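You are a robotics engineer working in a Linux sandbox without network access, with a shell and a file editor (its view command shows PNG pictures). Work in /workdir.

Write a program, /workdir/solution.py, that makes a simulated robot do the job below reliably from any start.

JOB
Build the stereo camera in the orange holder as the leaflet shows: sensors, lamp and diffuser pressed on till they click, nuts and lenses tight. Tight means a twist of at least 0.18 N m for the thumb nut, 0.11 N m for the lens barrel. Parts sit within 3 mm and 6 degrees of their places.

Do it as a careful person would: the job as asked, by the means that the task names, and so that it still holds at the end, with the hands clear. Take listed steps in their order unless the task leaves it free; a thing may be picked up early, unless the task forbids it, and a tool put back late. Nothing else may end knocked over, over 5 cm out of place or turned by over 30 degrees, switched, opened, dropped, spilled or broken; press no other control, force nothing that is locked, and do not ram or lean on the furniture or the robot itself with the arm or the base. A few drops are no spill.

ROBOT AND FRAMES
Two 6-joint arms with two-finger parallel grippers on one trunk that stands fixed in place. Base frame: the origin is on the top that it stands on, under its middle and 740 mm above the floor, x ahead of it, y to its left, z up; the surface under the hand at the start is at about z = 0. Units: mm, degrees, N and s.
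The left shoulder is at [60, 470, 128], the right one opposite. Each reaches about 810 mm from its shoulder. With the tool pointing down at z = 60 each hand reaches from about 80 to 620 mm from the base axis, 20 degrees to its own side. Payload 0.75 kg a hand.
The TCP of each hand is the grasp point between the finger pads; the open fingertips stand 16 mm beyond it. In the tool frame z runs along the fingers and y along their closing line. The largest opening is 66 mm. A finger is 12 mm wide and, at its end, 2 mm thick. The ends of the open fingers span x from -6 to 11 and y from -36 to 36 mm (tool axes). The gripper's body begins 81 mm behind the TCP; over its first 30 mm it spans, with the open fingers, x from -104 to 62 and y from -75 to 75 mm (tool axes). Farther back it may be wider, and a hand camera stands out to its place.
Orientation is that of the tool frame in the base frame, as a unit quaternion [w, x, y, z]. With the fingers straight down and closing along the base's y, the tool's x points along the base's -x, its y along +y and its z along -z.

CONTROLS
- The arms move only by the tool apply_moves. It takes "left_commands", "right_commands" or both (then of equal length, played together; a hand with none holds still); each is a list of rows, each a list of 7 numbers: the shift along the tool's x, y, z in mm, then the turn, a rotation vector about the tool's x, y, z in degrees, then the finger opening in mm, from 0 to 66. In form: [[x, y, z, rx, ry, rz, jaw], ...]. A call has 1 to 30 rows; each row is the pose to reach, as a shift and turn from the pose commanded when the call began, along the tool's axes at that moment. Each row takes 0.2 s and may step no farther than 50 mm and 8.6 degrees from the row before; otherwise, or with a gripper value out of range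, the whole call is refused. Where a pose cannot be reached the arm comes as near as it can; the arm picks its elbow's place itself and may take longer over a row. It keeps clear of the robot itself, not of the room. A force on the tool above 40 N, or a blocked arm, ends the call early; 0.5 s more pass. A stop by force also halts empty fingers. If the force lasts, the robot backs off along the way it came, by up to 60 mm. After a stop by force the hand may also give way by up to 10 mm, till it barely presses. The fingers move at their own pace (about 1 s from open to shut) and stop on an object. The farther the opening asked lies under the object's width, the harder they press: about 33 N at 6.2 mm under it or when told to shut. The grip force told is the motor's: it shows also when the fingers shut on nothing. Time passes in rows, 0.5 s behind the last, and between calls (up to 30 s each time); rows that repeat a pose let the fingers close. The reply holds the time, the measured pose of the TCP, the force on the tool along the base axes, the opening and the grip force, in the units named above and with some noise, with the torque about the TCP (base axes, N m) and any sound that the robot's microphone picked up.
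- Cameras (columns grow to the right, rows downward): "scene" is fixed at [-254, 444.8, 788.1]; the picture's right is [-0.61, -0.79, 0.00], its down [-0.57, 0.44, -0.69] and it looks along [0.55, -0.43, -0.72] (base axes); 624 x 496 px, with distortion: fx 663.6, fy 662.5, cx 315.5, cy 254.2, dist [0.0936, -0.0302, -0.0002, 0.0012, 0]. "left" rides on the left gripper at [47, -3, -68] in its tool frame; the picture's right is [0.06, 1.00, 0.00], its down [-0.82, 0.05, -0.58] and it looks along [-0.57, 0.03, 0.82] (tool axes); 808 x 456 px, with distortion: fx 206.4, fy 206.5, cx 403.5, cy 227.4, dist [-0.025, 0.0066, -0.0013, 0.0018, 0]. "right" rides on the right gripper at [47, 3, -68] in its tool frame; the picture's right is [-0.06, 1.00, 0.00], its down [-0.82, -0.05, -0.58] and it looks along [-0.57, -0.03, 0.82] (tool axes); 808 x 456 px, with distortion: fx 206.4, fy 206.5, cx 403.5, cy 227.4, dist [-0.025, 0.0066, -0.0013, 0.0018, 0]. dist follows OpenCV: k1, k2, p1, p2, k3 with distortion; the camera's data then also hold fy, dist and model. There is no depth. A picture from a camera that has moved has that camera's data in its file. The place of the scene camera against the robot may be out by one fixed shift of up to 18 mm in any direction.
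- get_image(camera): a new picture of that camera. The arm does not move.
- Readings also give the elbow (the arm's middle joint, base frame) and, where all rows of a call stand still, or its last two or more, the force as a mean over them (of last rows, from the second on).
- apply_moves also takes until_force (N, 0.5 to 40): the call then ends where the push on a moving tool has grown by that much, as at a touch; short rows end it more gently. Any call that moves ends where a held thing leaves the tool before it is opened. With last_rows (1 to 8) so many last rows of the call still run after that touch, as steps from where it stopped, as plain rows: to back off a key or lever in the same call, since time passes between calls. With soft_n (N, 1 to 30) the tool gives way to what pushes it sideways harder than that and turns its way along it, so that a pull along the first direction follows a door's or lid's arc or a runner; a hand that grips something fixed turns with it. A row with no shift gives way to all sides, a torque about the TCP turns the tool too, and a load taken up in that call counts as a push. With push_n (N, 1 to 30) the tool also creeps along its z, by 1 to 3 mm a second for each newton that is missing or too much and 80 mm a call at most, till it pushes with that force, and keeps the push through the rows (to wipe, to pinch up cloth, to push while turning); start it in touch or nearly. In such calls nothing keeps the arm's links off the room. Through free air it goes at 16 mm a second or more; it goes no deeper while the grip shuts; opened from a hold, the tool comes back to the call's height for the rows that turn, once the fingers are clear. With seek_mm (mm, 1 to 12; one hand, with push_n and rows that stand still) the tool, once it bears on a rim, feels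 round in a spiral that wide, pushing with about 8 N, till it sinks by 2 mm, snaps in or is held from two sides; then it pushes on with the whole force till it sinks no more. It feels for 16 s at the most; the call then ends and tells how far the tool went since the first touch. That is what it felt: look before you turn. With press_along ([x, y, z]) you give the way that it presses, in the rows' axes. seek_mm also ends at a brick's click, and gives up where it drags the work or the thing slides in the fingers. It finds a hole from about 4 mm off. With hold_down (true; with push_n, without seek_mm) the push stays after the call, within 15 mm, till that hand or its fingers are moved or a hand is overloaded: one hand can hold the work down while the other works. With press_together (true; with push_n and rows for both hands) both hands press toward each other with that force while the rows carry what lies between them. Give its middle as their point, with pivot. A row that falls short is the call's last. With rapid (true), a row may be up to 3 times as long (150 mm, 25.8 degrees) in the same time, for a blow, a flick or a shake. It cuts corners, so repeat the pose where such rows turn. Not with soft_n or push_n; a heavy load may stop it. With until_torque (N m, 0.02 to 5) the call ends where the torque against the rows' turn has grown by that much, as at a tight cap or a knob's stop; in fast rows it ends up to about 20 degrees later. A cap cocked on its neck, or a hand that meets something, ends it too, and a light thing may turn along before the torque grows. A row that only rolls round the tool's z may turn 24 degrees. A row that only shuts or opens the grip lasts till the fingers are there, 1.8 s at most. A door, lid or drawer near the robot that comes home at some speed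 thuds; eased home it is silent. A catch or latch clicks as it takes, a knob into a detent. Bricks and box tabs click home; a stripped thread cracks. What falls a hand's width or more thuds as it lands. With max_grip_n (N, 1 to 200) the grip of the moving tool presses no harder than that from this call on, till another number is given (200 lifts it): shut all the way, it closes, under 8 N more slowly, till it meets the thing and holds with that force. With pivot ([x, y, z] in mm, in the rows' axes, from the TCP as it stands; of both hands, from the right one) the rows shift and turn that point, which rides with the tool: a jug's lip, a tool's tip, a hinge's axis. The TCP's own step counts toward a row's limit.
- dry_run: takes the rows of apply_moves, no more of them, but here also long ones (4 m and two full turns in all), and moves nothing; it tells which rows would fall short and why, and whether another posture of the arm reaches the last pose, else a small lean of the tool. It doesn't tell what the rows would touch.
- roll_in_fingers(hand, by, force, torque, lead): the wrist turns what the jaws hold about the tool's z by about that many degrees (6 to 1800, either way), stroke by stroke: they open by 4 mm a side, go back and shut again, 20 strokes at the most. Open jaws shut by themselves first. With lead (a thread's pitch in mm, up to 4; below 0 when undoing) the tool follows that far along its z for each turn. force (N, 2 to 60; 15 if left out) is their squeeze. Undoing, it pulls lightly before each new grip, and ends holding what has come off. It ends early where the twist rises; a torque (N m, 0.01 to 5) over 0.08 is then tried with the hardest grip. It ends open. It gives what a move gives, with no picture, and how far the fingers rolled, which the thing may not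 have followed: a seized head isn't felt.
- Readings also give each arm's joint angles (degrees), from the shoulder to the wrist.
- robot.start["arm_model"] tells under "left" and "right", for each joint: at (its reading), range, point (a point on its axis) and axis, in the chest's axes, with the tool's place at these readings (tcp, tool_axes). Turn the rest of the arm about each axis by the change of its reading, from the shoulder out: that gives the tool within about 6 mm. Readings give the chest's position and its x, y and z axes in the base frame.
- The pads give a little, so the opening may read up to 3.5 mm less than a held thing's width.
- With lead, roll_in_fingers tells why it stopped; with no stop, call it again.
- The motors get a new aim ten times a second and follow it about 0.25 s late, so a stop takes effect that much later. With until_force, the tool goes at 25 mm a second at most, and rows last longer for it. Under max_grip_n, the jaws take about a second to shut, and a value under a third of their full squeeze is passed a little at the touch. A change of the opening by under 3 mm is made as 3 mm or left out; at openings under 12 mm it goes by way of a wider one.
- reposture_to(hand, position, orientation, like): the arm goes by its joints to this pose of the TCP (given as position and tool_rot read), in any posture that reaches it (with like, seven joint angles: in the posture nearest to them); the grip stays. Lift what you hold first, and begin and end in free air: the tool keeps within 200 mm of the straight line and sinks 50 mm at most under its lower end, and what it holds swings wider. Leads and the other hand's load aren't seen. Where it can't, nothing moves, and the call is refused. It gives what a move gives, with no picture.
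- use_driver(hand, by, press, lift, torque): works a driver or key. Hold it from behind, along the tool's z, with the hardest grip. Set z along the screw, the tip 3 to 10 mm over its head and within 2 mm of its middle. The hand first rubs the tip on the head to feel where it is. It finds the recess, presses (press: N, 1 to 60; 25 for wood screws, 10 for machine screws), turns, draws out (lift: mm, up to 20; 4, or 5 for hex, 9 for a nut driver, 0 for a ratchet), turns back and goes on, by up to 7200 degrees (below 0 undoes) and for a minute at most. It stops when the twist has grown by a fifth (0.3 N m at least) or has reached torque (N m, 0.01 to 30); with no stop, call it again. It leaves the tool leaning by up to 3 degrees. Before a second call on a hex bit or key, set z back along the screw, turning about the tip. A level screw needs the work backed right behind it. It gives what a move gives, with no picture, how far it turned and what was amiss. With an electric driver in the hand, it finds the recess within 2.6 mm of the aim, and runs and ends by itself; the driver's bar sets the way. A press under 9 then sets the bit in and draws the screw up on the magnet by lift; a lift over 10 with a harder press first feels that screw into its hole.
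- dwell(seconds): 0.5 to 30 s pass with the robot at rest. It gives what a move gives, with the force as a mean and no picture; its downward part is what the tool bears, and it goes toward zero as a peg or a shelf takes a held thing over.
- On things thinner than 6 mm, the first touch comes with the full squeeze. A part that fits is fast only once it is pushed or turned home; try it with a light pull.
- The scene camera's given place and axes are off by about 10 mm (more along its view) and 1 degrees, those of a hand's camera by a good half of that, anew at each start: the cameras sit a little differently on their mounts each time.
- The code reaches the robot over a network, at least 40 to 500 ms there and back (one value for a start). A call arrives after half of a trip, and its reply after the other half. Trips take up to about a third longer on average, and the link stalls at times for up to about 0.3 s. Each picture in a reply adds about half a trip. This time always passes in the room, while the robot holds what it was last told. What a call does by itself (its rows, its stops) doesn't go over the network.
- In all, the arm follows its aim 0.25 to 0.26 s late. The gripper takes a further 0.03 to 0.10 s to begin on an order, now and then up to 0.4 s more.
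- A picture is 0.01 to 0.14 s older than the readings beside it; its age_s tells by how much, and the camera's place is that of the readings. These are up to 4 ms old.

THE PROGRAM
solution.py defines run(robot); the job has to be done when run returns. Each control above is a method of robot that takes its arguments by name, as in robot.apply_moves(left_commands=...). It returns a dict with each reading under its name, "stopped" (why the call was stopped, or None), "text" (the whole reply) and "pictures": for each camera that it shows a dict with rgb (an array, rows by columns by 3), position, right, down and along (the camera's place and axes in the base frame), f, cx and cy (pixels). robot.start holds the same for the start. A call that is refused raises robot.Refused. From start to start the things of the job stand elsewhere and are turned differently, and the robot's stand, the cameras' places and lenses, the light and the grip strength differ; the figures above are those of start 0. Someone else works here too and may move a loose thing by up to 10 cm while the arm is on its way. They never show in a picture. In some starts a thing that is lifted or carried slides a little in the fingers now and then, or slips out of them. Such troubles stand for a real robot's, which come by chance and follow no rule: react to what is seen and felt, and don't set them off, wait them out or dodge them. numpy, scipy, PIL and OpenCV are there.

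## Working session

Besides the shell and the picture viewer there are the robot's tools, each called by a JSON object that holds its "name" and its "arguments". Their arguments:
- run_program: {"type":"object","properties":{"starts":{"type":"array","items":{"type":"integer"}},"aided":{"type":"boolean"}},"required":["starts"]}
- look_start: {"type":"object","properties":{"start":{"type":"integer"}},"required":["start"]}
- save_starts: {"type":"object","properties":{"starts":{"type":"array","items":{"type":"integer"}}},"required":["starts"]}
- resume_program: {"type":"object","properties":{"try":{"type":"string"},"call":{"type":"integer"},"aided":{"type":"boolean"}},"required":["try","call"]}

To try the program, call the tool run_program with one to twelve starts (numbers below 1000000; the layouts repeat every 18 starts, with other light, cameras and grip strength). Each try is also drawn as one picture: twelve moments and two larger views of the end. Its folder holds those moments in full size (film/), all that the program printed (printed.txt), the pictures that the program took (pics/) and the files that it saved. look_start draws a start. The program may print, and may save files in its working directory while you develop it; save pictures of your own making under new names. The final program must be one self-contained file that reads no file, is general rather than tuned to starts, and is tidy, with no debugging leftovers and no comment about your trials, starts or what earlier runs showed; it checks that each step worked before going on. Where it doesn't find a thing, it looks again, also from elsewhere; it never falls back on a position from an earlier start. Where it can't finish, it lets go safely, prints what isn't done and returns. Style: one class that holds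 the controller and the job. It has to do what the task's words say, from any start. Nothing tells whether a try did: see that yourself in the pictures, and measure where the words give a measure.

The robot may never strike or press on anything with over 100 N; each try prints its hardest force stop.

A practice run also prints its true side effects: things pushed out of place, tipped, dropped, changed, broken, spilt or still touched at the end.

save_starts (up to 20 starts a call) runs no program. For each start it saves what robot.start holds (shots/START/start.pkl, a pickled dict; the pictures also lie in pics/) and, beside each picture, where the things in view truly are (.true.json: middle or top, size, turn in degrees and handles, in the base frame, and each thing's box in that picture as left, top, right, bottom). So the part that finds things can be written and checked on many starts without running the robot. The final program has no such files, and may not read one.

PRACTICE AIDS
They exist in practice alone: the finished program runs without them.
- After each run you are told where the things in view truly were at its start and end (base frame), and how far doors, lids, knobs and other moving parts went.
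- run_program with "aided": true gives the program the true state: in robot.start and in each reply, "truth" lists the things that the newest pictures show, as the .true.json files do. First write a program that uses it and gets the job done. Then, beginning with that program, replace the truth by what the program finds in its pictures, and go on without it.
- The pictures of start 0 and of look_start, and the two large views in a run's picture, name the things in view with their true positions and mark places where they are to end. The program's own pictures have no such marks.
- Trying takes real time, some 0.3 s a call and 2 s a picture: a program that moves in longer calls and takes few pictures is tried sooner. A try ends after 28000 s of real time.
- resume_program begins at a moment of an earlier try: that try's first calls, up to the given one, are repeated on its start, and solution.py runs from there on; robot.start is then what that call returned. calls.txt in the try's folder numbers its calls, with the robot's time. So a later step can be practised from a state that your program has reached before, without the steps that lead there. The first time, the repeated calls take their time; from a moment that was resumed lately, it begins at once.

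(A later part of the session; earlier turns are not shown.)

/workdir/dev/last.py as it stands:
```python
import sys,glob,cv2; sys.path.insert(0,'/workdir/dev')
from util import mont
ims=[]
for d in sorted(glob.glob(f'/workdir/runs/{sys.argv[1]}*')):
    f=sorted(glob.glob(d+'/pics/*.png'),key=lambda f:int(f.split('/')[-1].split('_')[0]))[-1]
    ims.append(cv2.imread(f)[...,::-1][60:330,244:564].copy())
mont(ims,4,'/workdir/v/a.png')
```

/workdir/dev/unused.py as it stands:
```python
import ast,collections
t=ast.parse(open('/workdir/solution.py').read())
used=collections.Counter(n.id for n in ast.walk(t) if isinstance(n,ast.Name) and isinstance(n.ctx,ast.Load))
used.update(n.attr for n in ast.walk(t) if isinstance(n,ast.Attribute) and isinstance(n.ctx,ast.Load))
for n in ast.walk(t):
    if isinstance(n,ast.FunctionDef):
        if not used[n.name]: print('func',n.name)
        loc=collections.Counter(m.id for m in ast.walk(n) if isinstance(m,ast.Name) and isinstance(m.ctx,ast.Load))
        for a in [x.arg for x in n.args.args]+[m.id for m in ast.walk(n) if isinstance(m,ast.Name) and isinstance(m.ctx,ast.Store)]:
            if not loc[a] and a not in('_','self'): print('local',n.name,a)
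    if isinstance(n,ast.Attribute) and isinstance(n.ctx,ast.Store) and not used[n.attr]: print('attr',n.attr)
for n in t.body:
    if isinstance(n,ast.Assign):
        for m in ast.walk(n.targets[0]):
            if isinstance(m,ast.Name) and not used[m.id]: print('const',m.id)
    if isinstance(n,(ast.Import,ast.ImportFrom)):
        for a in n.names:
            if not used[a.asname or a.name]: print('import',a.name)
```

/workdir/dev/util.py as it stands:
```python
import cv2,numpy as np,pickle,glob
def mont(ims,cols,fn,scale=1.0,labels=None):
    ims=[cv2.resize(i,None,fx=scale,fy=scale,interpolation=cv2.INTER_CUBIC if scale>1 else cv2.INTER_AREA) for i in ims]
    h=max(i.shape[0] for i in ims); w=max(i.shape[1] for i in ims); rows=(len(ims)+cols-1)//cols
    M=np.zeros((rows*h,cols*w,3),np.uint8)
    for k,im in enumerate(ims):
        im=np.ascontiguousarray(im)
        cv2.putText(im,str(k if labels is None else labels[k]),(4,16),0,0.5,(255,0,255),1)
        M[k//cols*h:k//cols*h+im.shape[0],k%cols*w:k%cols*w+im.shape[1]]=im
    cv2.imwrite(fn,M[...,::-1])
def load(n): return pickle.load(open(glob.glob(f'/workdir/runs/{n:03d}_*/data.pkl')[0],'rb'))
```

View /workdir/v/a.png

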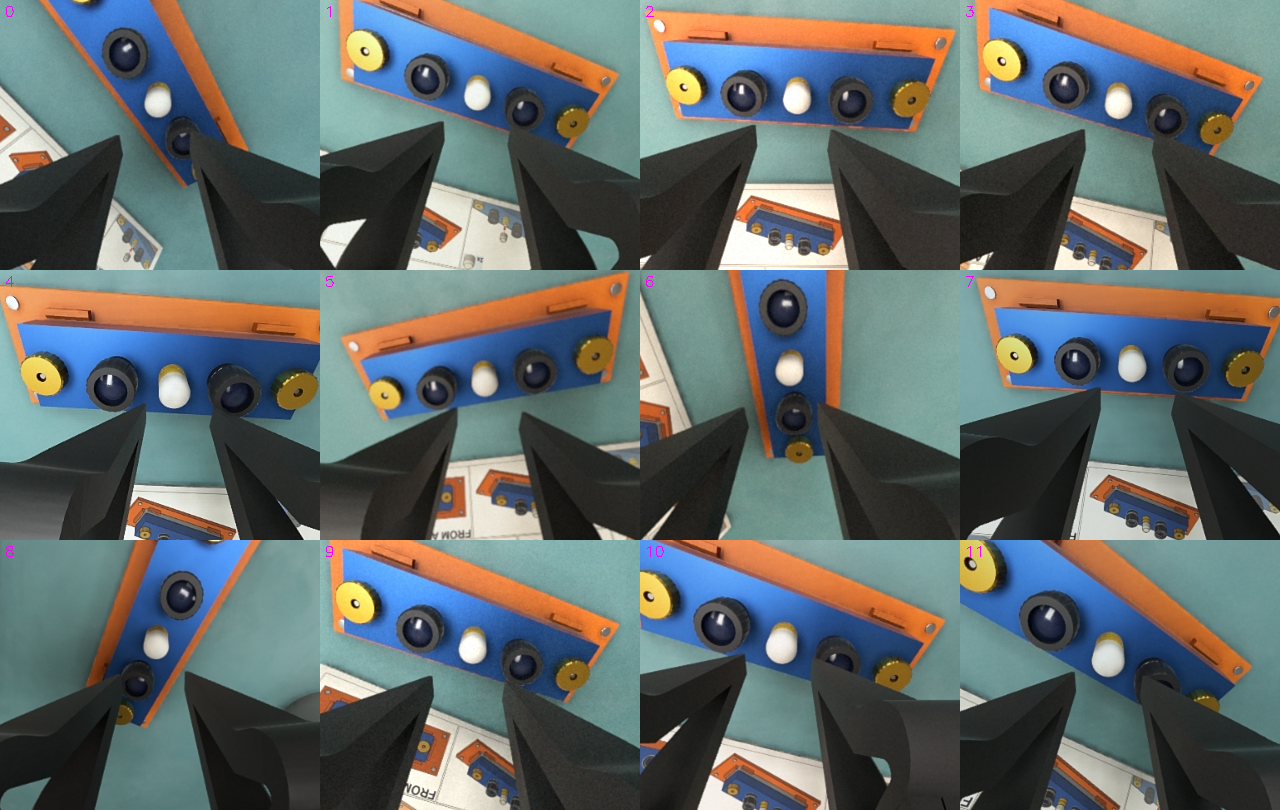

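{"name": "run_program", "arguments": {"starts": [198,199,200,201,202,203,204,205,206,207,208,209]}}

```text
start 198: the program ran to its end; ended at 1108 s after 499 calls; force stops 0; side effects: none; picture: runs/063_start198/film.png
truly, at the start (base frame, mm): camera housing middle [131.0, 188.0, 24.0], turned -130.0 degrees; camera board middle [311.0, 212.0, 8.0], turned -56.0 degrees; camera cover middle [376.0, -245.0, 15.0], turned -85.0 degrees; image sensor middle [412.0, 130.0, 7.0], turned 37.0 degrees; thumb nut middle [227.0, -75.0, 6.0], turned -1.0 degrees; lens barrel middle [178.0, -365.0, 14.0], turned 51.0 degrees; image sensor middle [462.0, 266.0, 7.0], turned 33.0 degrees; thumb nut middle [228.0, -468.0, 6.0], turned -120.0 degrees; lens barrel middle [415.0, -78.0, 14.0], turned -175.0 degrees; fill lamp middle [462.0, -1.0, 11.0], turned 164.0 degrees; lamp diffuser middle [206.0, -128.0, 8.0], turned -179.0 degrees; camera leaflet middle [589.0, -20.0, 133.0], turned -90.0 degrees
truly, at the end (base frame, mm): camera housing middle [341.0, -20.0, 32.0], turned -90.0 degrees; camera cover middle [341.0, -20.0, 36.0], turned -90.0 degrees; image sensor middle [341.0, 16.0, 33.0], turned 0.0 degrees; thumb nut middle [341.0, 62.0, 51.0], turned -5.0 degrees; lens barrel middle [340.0, -56.0, 59.0], turned 55.0 degrees; thumb nut middle [341.0, -102.0, 51.0], turned -80.0 degrees; lens barrel middle [341.0, 16.0, 59.0], turned -136.0 degrees; fill lamp middle [341.0, -20.0, 55.0], turned -148.0 degrees; lamp diffuser middle [341.0, -20.0, 69.0], turned -179.0 degrees
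The camera is built.

start 199: the program ran to its end; ended at 1273 s after 601 calls; force stops 0; side effects: none; picture: runs/063_start199/film.png
truly, at the start (base frame, mm): camera housing middle [47.0, 264.0, 24.0], turned -12.0 degrees; camera board middle [339.0, 405.0, 8.0], turned -62.0 degrees; camera cover middle [477.0, -189.0, 15.0], turned 112.0 degrees; image sensor middle [510.0, 521.0, 7.0], turned 117.0 degrees; thumb nut middle [275.0, 280.0, 6.0], turned 168.0 degrees; lens barrel middle [259.0, -265.0, 14.0], turned -164.0 degrees; image sensor middle [277.0, 192.0, 7.0], turned -141.0 degrees; thumb nut middle [247.0, 87.0, 6.0], turned -35.0 degrees; fill lamp middle [237.0, -108.0, 11.0], turned -178.0 degrees; lamp diffuser middle [229.0, -26.0, 8.0], turned 26.0 degrees; camera leaflet middle [534.0, 234.0, 133.0], turned -94.0 degrees
truly, at the end (base frame, mm): camera housing middle [339.0, 130.0, 32.0], turned -90.0 degrees; camera cover middle [339.0, 130.0, 36.0], turned -90.0 degrees; thumb nut middle [339.0, 212.0, 51.0], turned 146.0 degrees; lens barrel middle [339.0, 94.0, 59.0], turned -169.0 degrees; thumb nut middle [339.0, 48.0, 51.0], turned -62.0 degrees; lens barrel middle [339.0, 166.0, 59.0], turned 23.0 degrees; fill lamp middle [339.0, 130.0, 55.0], turned 141.0 degrees; lamp diffuser middle [339.0, 130.0, 69.0], turned 37.0 degrees; camera leaflet middle [534.0, 234.0, 133.0], turned -94.0 degrees
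A nut slipped out of the fingers.
A lens slid in the fingers.
A lens slipped out of the fingers.
A lens slid in the fingers.
The camera is built.

start 200: the program ran to its end; ended at 1129 s after 529 calls; force stops 0; side effects: none; picture: runs/063_start200/film.png
truly, at the start (base frame, mm): camera housing middle [101.0, 276.0, 24.0], turned -92.0 degrees; camera board middle [448.0, 355.0, 8.0], turned 4.0 degrees; camera cover middle [403.0, -389.0, 15.0], turned 142.0 degrees; image sensor middle [259.0, 91.0, 7.0], turned -145.0 degrees; thumb nut middle [130.0, -203.0, 6.0], turned 159.0 degrees; lens barrel middle [172.0, -97.0, 14.0], turned -87.0 degrees; image sensor middle [374.0, 163.0, 7.0], turned 77.0 degrees; thumb nut middle [165.0, -152.0, 6.0], turned -119.0 degrees; lens barrel middle [251.0, 12.0, 14.0], turned 91.0 degrees; fill lamp middle [378.0, -214.0, 11.0], turned -160.0 degrees; lamp diffuser middle [268.0, -323.0, 8.0], turned -180.0 degrees; camera leaflet middle [571.0, -40.0, 133.0], turned -90.0 degrees
truly, at the end (base frame, mm): camera housing middle [339.0, -20.0, 32.0], turned -90.0 degrees; camera cover middle [339.0, -20.0, 36.0], turned -90.0 degrees; thumb nut middle [339.0, 62.0, 51.0], turned 168.0 degrees; lens barrel middle [339.0, 16.0, 59.0], turned -126.0 degrees; thumb nut middle [339.0, -102.0, 51.0], turned 146.0 degrees; lens barrel middle [339.0, -56.0, 59.0], turned 143.0 degrees; fill lamp middle [339.0, -20.0, 55.0], turned -99.0 degrees; lamp diffuser middle [339.0, -20.0, 69.0], turned -169.0 degrees
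A diffuser slid in the fingers.
The camera is built.

start 201: the program ran to its end; ended at 1220 s after 573 calls; force stops 0; side effects: none; picture: runs/063_start201/film.png
truly, at the start (base frame, mm): camera housing middle [200.0, 130.0, 24.0], turned 120.0 degrees; camera board middle [407.0, 347.0, 8.0], turned 76.0 degrees; camera cover middle [568.0, -343.0, 15.0], turned 161.0 degrees; image sensor middle [309.0, -12.0, 7.0], turned -111.0 degrees; thumb nut middle [195.0, -48.0, 6.0], turned 89.0 degrees; lens barrel middle [390.0, -172.0, 14.0], turned 3.0 degrees; image sensor middle [557.0, 274.0, 7.0], turned -71.0 degrees; thumb nut middle [332.0, -137.0, 6.0], turned -129.0 degrees; lens barrel middle [155.0, -314.0, 14.0], turned -89.0 degrees; fill lamp middle [315.0, -404.0, 11.0], turned 146.0 degrees; lamp diffuser middle [361.0, -287.0, 8.0], turned 33.0 degrees; camera leaflet middle [639.0, -20.0, 133.0], turned -90.0 degrees
truly, at the end (base frame, mm): camera housing middle [389.0, -21.0, 32.0], turned -90.0 degrees; camera cover middle [389.0, -21.0, 36.0], turned -90.0 degrees; thumb nut middle [389.0, 61.0, 51.0], turned 84.0 degrees; lens barrel middle [389.0, -57.0, 59.0], turned 10.0 degrees; thumb nut middle [389.0, -103.0, 51.0], turned -146.0 degrees; lens barrel middle [389.0, 15.0, 59.0], turned -30.0 degrees; fill lamp middle [389.0, -21.0, 55.0], turned -155.0 degrees; lamp diffuser middle [389.0, -21.0, 69.0], turned 50.0 degrees
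A lens slipped out of the fingers.
The camera is built.

start 202: the program ran to its end; ended at 1366 s after 620 calls; force stops 0; side effects: none; picture: runs/063_start202/film.png
truly, at the start (base frame, mm): camera housing middle [62.0, 276.0, 24.0], turned 69.0 degrees; camera board middle [333.0, 371.0, 8.0], turned -85.0 degrees; camera cover middle [404.0, -260.0, 15.0], turned 9.0 degrees; image sensor middle [239.0, 282.0, 7.0], turned -179.0 degrees; thumb nut middle [235.0, -301.0, 6.0], turned -45.0 degrees; lens barrel middle [183.0, -131.0, 14.0], turned -49.0 degrees; image sensor middle [400.0, 469.0, 7.0], turned -79.0 degrees; thumb nut middle [127.0, -80.0, 6.0], turned 73.0 degrees; lens barrel middle [175.0, 63.0, 14.0], turned -173.0 degrees; fill lamp middle [413.0, -12.0, 11.0], turned -101.0 degrees; lamp diffuser middle [357.0, -103.0, 8.0], turned 164.0 degrees; camera leaflet middle [543.0, 179.0, 133.0], turned -91.0 degrees
truly, at the end (base frame, mm): camera housing middle [290.0, 80.0, 32.0], turned 90.0 degrees; camera cover middle [289.0, 81.0, 36.0], turned -90.0 degrees; thumb nut middle [290.0, -2.0, 51.0], turned -34.0 degrees; lens barrel middle [289.0, 45.0, 59.0], turned -64.0 degrees; thumb nut middle [290.0, 162.0, 51.0], turned 77.0 degrees; lens barrel middle [289.0, 117.0, 59.0], turned 140.0 degrees; fill lamp middle [289.0, 81.0, 55.0], turned -92.0 degrees; lamp diffuser middle [289.0, 81.0, 69.0], turned -148.0 degrees; camera leaflet middle [543.0, 179.0, 133.0], turned -91.0 degrees
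A housing slid in the fingers.
A housing slid in the fingers.
A housing slipped out of the fingers.
A housing slid in the fingers.
A nut slid in the fingers.
A lamp slid in the fingers.
The camera is built.

start 203: the program ran to its end; ended at 1137 s after 569 calls; force stops 0; side effects: none; picture: runs/063_start203/film.png
truly, at the start (base frame, mm): camera housing middle [180.0, 341.0, 24.0], turned -16.0 degrees; camera board middle [381.0, 1.0, 8.0], turned 101.0 degrees; camera cover middle [412.0, -238.0, 15.0], turned -86.0 degrees; image sensor middle [289.0, 192.0, 7.0], turned 72.0 degrees; thumb nut middle [270.0, -108.0, 6.0], turned 8.0 degrees; lens barrel middle [212.0, -400.0, 14.0], turned -58.0 degrees; image sensor middle [152.0, 216.0, 7.0], turned 106.0 degrees; thumb nut middle [329.0, -203.0, 6.0], turned 168.0 degrees; lens barrel middle [338.0, -132.0, 14.0], turned 22.0 degrees; fill lamp middle [252.0, -234.0, 11.0], turned -119.0 degrees; lamp diffuser middle [202.0, -329.0, 8.0], turned -99.0 degrees; camera leaflet middle [536.0, 140.0, 133.0], turned -90.0 degrees
truly, at the end (base frame, mm): camera housing middle [290.0, 30.0, 32.0], turned -90.0 degrees; camera cover middle [290.0, 30.0, 36.0], turned -90.0 degrees; thumb nut middle [290.0, -52.0, 51.0], turned -24.0 degrees; lens barrel middle [290.0, -6.0, 59.0], turned -54.0 degrees; thumb nut middle [290.0, 112.0, 51.0], turned -173.0 degrees; lens barrel middle [291.0, 66.0, 59.0], turned -60.0 degrees; fill lamp middle [290.0, 30.0, 55.0], turned -144.0 degrees; lamp diffuser middle [290.0, 30.0, 69.0], turned -55.0 degrees; camera leaflet middle [536.0, 140.0, 133.0], turned -90.0 degrees
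A housing slid in the fingers.
A housing slid in the fingers.
A board slid in the fingers.
A cover slid in the fingers.
A nut slid in the fingers.
The camera is built.

start 204: the program ran to its end; ended at 1104 s after 519 calls; force stops 0; side effects: none; picture: runs/063_start204/film.png
truly, at the start (base frame, mm): camera housing middle [96.0, 197.0, 24.0], turned 67.0 degrees; camera board middle [312.0, 215.0, 8.0], turned -123.0 degrees; camera cover middle [497.0, -325.0, 15.0], turned 175.0 degrees; image sensor middle [504.0, 268.0, 7.0], turned -157.0 degrees; thumb nut middle [423.0, 8.0, 6.0], turned -178.0 degrees; lens barrel middle [237.0, -223.0, 14.0], turned 4.0 degrees; image sensor middle [529.0, 357.0, 7.0], turned -120.0 degrees; thumb nut middle [300.0, -338.0, 6.0], turned -153.0 degrees; lens barrel middle [445.0, -398.0, 14.0], turned -80.0 degrees; fill lamp middle [275.0, -129.0, 11.0], turned 85.0 degrees; lamp diffuser middle [271.0, -172.0, 8.0], turned 3.0 degrees; camera leaflet middle [570.0, -8.0, 133.0], turned -91.0 degrees
truly, at the end (base frame, mm): camera housing middle [340.0, -20.0, 32.0], turned 90.0 degrees; camera cover middle [340.0, -20.0, 36.0], turned -90.0 degrees; image sensor middle [340.0, 16.0, 33.0], turned 180.0 degrees; thumb nut middle [341.0, 62.0, 51.0], turned 163.0 degrees; lens barrel middle [340.0, -56.0, 59.0], turned 48.0 degrees; thumb nut middle [340.0, -102.0, 51.0], turned -158.0 degrees; lens barrel middle [341.0, 16.0, 59.0], turned -34.0 degrees; fill lamp middle [341.0, -20.0, 55.0], turned 137.0 degrees; lamp diffuser middle [341.0, -20.0, 69.0], turned 1.0 degrees
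A housing slid in the fingers.
A sensor slid in the fingers.
The camera is built.

start 205: the program ran to its end; ended at 1298 s after 545 calls; force stops 0; side effects: none; picture: runs/063_start205/film.png
truly, at the start (base frame, mm): camera housing middle [199.0, 208.0, 24.0], turned -115.0 degrees; camera board middle [358.0, 399.0, 8.0], turned -126.0 degrees; camera cover middle [235.0, -4.0, 15.0], turned 133.0 degrees; image sensor middle [578.0, 352.0, 7.0], turned -36.0 degrees; thumb nut middle [399.0, -46.0, 6.0], turned -96.0 degrees; lens barrel middle [153.0, -223.0, 14.0], turned 83.0 degrees; image sensor middle [512.0, 444.0, 7.0], turned -15.0 degrees; thumb nut middle [321.0, 159.0, 6.0], turned 94.0 degrees; lens barrel middle [450.0, 98.0, 14.0], turned -44.0 degrees; fill lamp middle [436.0, -102.0, 11.0], turned -59.0 degrees; lamp diffuser middle [465.0, -321.0, 8.0], turned -148.0 degrees; camera leaflet middle [628.0, 68.0, 133.0], turned -92.0 degrees
truly, at the end (base frame, mm): camera housing middle [389.0, 130.0, 32.0], turned -90.0 degrees; camera cover middle [389.0, 130.0, 36.0], turned 90.0 degrees; thumb nut middle [389.0, 48.0, 51.0], turned -69.0 degrees; lens barrel middle [389.0, 94.0, 59.0], turned 60.0 degrees; thumb nut middle [389.0, 212.0, 51.0], turned 71.0 degrees; lens barrel middle [389.0, 166.0, 59.0], turned -84.0 degrees; fill lamp middle [389.0, 130.0, 55.0], turned 30.0 degrees; lamp diffuser middle [389.0, 130.0, 69.0], turned -66.0 degrees
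The camera is built.

start 206: the program ran to its end; ended at 1181 s after 605 calls; force stops 0; side effects: none; picture: runs/063_start206/film.png
truly, at the start (base frame, mm): camera housing middle [186.0, 291.0, 24.0], turned -11.0 degrees; camera board middle [403.0, 432.0, 8.0], turned 8.0 degrees; camera cover middle [535.0, -363.0, 15.0], turned -63.0 degrees; image sensor middle [280.0, 202.0, 7.0], turned 30.0 degrees; thumb nut middle [437.0, -181.0, 6.0], turned -22.0 degrees; lens barrel middle [465.0, -23.0, 14.0], turned -139.0 degrees; image sensor middle [327.0, 70.0, 7.0], turned 141.0 degrees; thumb nut middle [334.0, -360.0, 6.0], turned 91.0 degrees; lens barrel middle [317.0, -157.0, 14.0], turned -80.0 degrees; fill lamp middle [335.0, -66.0, 11.0], turned 151.0 degrees; lamp diffuser middle [209.0, -177.0, 8.0], turned 106.0 degrees; camera leaflet middle [614.0, 7.0, 133.0], turned -86.0 degrees
truly, at the end (base frame, mm): camera housing middle [389.0, 31.0, 32.0], turned -90.0 degrees; camera cover middle [389.0, 30.0, 36.0], turned 90.0 degrees; thumb nut middle [389.0, 113.0, 51.0], turned 17.0 degrees; lens barrel middle [389.0, -6.0, 59.0], turned 120.0 degrees; thumb nut middle [389.0, -51.0, 51.0], turned 114.0 degrees; lens barrel middle [389.0, 66.0, 59.0], turned -64.0 degrees; fill lamp middle [389.0, 30.0, 55.0], turned 7.0 degrees; lamp diffuser middle [389.0, 30.0, 69.0], turned 139.0 degrees
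The camera is built.

start 207: the program ran to its end; ended at 1013 s after 511 calls; force stops 0; side effects: none; picture: runs/063_start207/film.png
truly, at the start (base frame, mm): camera housing middle [322.0, 379.0, 24.0], turned -61.0 degrees; camera board middle [51.0, 205.0, 8.0], turned 54.0 degrees; camera cover middle [274.0, -191.0, 15.0], turned -123.0 degrees; image sensor middle [470.0, 519.0, 7.0], turned 128.0 degrees; thumb nut middle [47.0, -162.0, 6.0], turned -163.0 degrees; lens barrel middle [113.0, -89.0, 14.0], turned -174.0 degrees; image sensor middle [219.0, 166.0, 7.0], turned -111.0 degrees; thumb nut middle [179.0, 51.0, 6.0], turned -178.0 degrees; lens barrel middle [232.0, 92.0, 14.0], turned 90.0 degrees; fill lamp middle [124.0, 80.0, 11.0], turned -35.0 degrees; lamp diffuser middle [145.0, -257.0, 8.0], turned -153.0 degrees; camera leaflet middle [539.0, 130.0, 133.0], turned -90.0 degrees
truly, at the end (base frame, mm): camera housing middle [290.0, 130.0, 32.0], turned -90.0 degrees; camera cover middle [291.0, 130.0, 36.0], turned 90.0 degrees; thumb nut middle [290.0, 48.0, 51.0], turned -176.0 degrees; lens barrel middle [291.0, 94.0, 59.0], turned -167.0 degrees; thumb nut middle [290.0, 212.0, 51.0], turned -163.0 degrees; lens barrel middle [291.0, 166.0, 59.0], turned 34.0 degrees; fill lamp middle [291.0, 130.0, 55.0], turned 11.0 degrees; lamp diffuser middle [291.0, 130.0, 69.0], turned -150.0 degrees; camera leaflet middle [539.0, 130.0, 133.0], turned -90.0 degrees
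A lens slid in the fingers.
The camera is built.

start 208: the program ran to its end; ended at 1066 s after 537 calls; force stops 0; side effects: none; picture: runs/063_start208/film.png
truly, at the start (base frame, mm): camera housing middle [120.0, 219.0, 24.0], turned -133.0 degrees; camera board middle [152.0, -36.0, 8.0], turned -175.0 degrees; camera cover middle [389.0, -233.0, 15.0], turned -88.0 degrees; image sensor middle [272.0, 345.0, 7.0], turned -80.0 degrees; thumb nut middle [364.0, 45.0, 6.0], turned -101.0 degrees; lens barrel middle [302.0, -354.0, 14.0], turned -41.0 degrees; image sensor middle [389.0, 219.0, 7.0], turned 11.0 degrees; thumb nut middle [289.0, -290.0, 6.0], turned -2.0 degrees; lens barrel middle [255.0, -209.0, 14.0], turned 34.0 degrees; fill lamp middle [171.0, -227.0, 11.0], turned -103.0 degrees; lamp diffuser middle [319.0, -164.0, 8.0], turned -78.0 degrees; camera leaflet middle [539.0, 30.0, 133.0], turned -90.0 degrees
truly, at the end (base frame, mm): camera housing middle [290.0, 30.0, 32.0], turned -90.0 degrees; camera cover middle [290.0, 30.0, 36.0], turned -90.0 degrees; thumb nut middle [290.0, 112.0, 51.0], turned -134.0 degrees; lens barrel middle [289.0, -6.0, 59.0], turned -9.0 degrees; thumb nut middle [289.0, -52.0, 51.0], turned -7.0 degrees; lens barrel middle [290.0, 66.0, 59.0], turned 30.0 degrees; fill lamp middle [290.0, 30.0, 55.0], turned -151.0 degrees; lamp diffuser middle [290.0, 30.0, 69.0], turned -33.0 degrees
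The camera is built.

start 209: the program ran to its end; ended at 1196 s after 577 calls; force stops 0; side effects: none; picture: runs/063_start209/film.png
truly, at the start (base frame, mm): camera housing middle [83.0, 328.0, 24.0], turned -173.0 degrees; camera board middle [260.0, 427.0, 8.0], turned 112.0 degrees; camera cover middle [391.0, -186.0, 15.0], turned -157.0 degrees; image sensor middle [375.0, 469.0, 7.0], turned -152.0 degrees; thumb nut middle [239.0, -272.0, 6.0], turned 71.0 degrees; lens barrel middle [174.0, -226.0, 14.0], turned 133.0 degrees; image sensor middle [150.0, 159.0, 7.0], turned -44.0 degrees; thumb nut middle [267.0, -29.0, 6.0], turned 50.0 degrees; lens barrel middle [140.0, 63.0, 14.0], turned 33.0 degrees; fill lamp middle [4.0, -150.0, 11.0], turned -120.0 degrees; lamp diffuser middle [155.0, -8.0, 8.0], turned -169.0 degrees; camera leaflet middle [464.0, 134.0, 133.0], turned -93.0 degrees
truly, at the end (base frame, mm): camera housing middle [241.0, 129.0, 32.0], turned -90.0 degrees; camera cover middle [241.0, 129.0, 36.0], turned 90.0 degrees; thumb nut middle [241.0, 47.0, 51.0], turned 125.0 degrees; lens barrel middle [240.0, 93.0, 59.0], turned 89.0 degrees; thumb nut middle [241.0, 211.0, 51.0], turned 49.0 degrees; lens barrel middle [241.0, 165.0, 59.0], turned -5.0 degrees; fill lamp middle [241.0, 129.0, 55.0], turned -141.0 degrees; lamp diffuser middle [241.0, 129.0, 69.0], turned -157.0 degrees; camera leaflet middle [464.0, 134.0, 133.0], turned -93.0 degrees
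A housing slid in the fingers.
A cover slid in the fingers.
A lens slipped out of the fingers.
A lamp slid in the fingers.
The camera is built.
```

```bash
cd /workdir; python3 dev/last.py 063; ls runs/063_start209 | head; sed -n '300,312p' runs/063_start209/calls.txt | cut -c1-260; grep -c -i snap runs/063_start209/calls.txt
```

```text
calls.txt
film
film.png
pics
printed.txt
solution.py
300 626.0 s apply_moves
301 629.8 s apply_moves
302 630.9 s apply_moves
303 634.3 s apply_moves
304 635.4 s apply_moves
305 639.2 s apply_moves
306 640.3 s apply_moves
307 643.7 s apply_moves
308 644.8 s apply_moves
309 648.6 s apply_moves
310 649.6 s apply_moves
311 653.1 s apply_moves
312 653.2 s get_image
0
```

View /workdir/v/a.png

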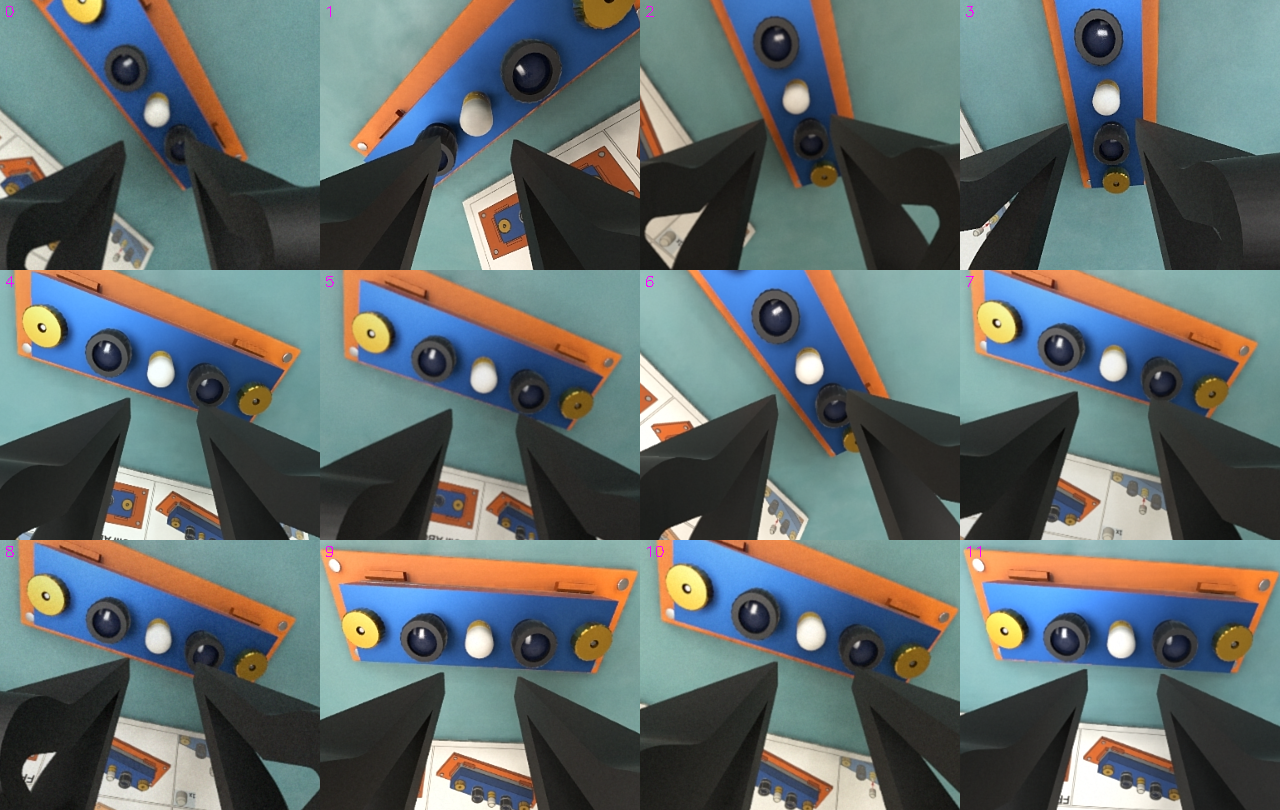

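```bash
cd /workdir; cmp solution.py dev/solution_q2.txt && cmp solution.py runs/063_start209/solution.py && echo "final file = tried file"
R="runs/061_start* runs/062_start* runs/063_start*"
echo "tries: $(ls -d $R | wc -l)"; for d in $R; do tail -1 $d/printed.txt; done | sort | uniq -c
echo "slip-outs:"; for d in $R; do grep -h "slipped out" $d/printed.txt; done | sort | uniq -c
echo "slip-outs total: $(for d in $R; do grep -h 'slipped out' $d/printed.txt; done | wc -l), in tries: $(for d in $R; do grep -l 'slipped out' $d/printed.txt; done | wc -l)"
echo "slides total: $(for d in $R; do grep -h 'slid in' $d/printed.txt; done | wc -l), in tries: $(for d in $R; do grep -l 'slid in' $d/printed.txt; done | wc -l)"
grep -n -i -E "open\(|truth|pickle|imwrite|\.save|import os|import time|debug|TODO" solution.py; grep -c "^class " solution.py; awk 'length>120' solution.py | wc -l; python3 dev/unused.py
```

```text
final file = tried file
tries: 36
     36 The camera is built.
slip-outs:
      2 A cover slipped out of the fingers.
      1 A housing slipped out of the fingers.
      5 A lens slipped out of the fingers.
      4 A nut slipped out of the fingers.
slip-outs total: 12, in tries: 9
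slides total: 51, in tries: 18
1
0
func run
func __init__
```

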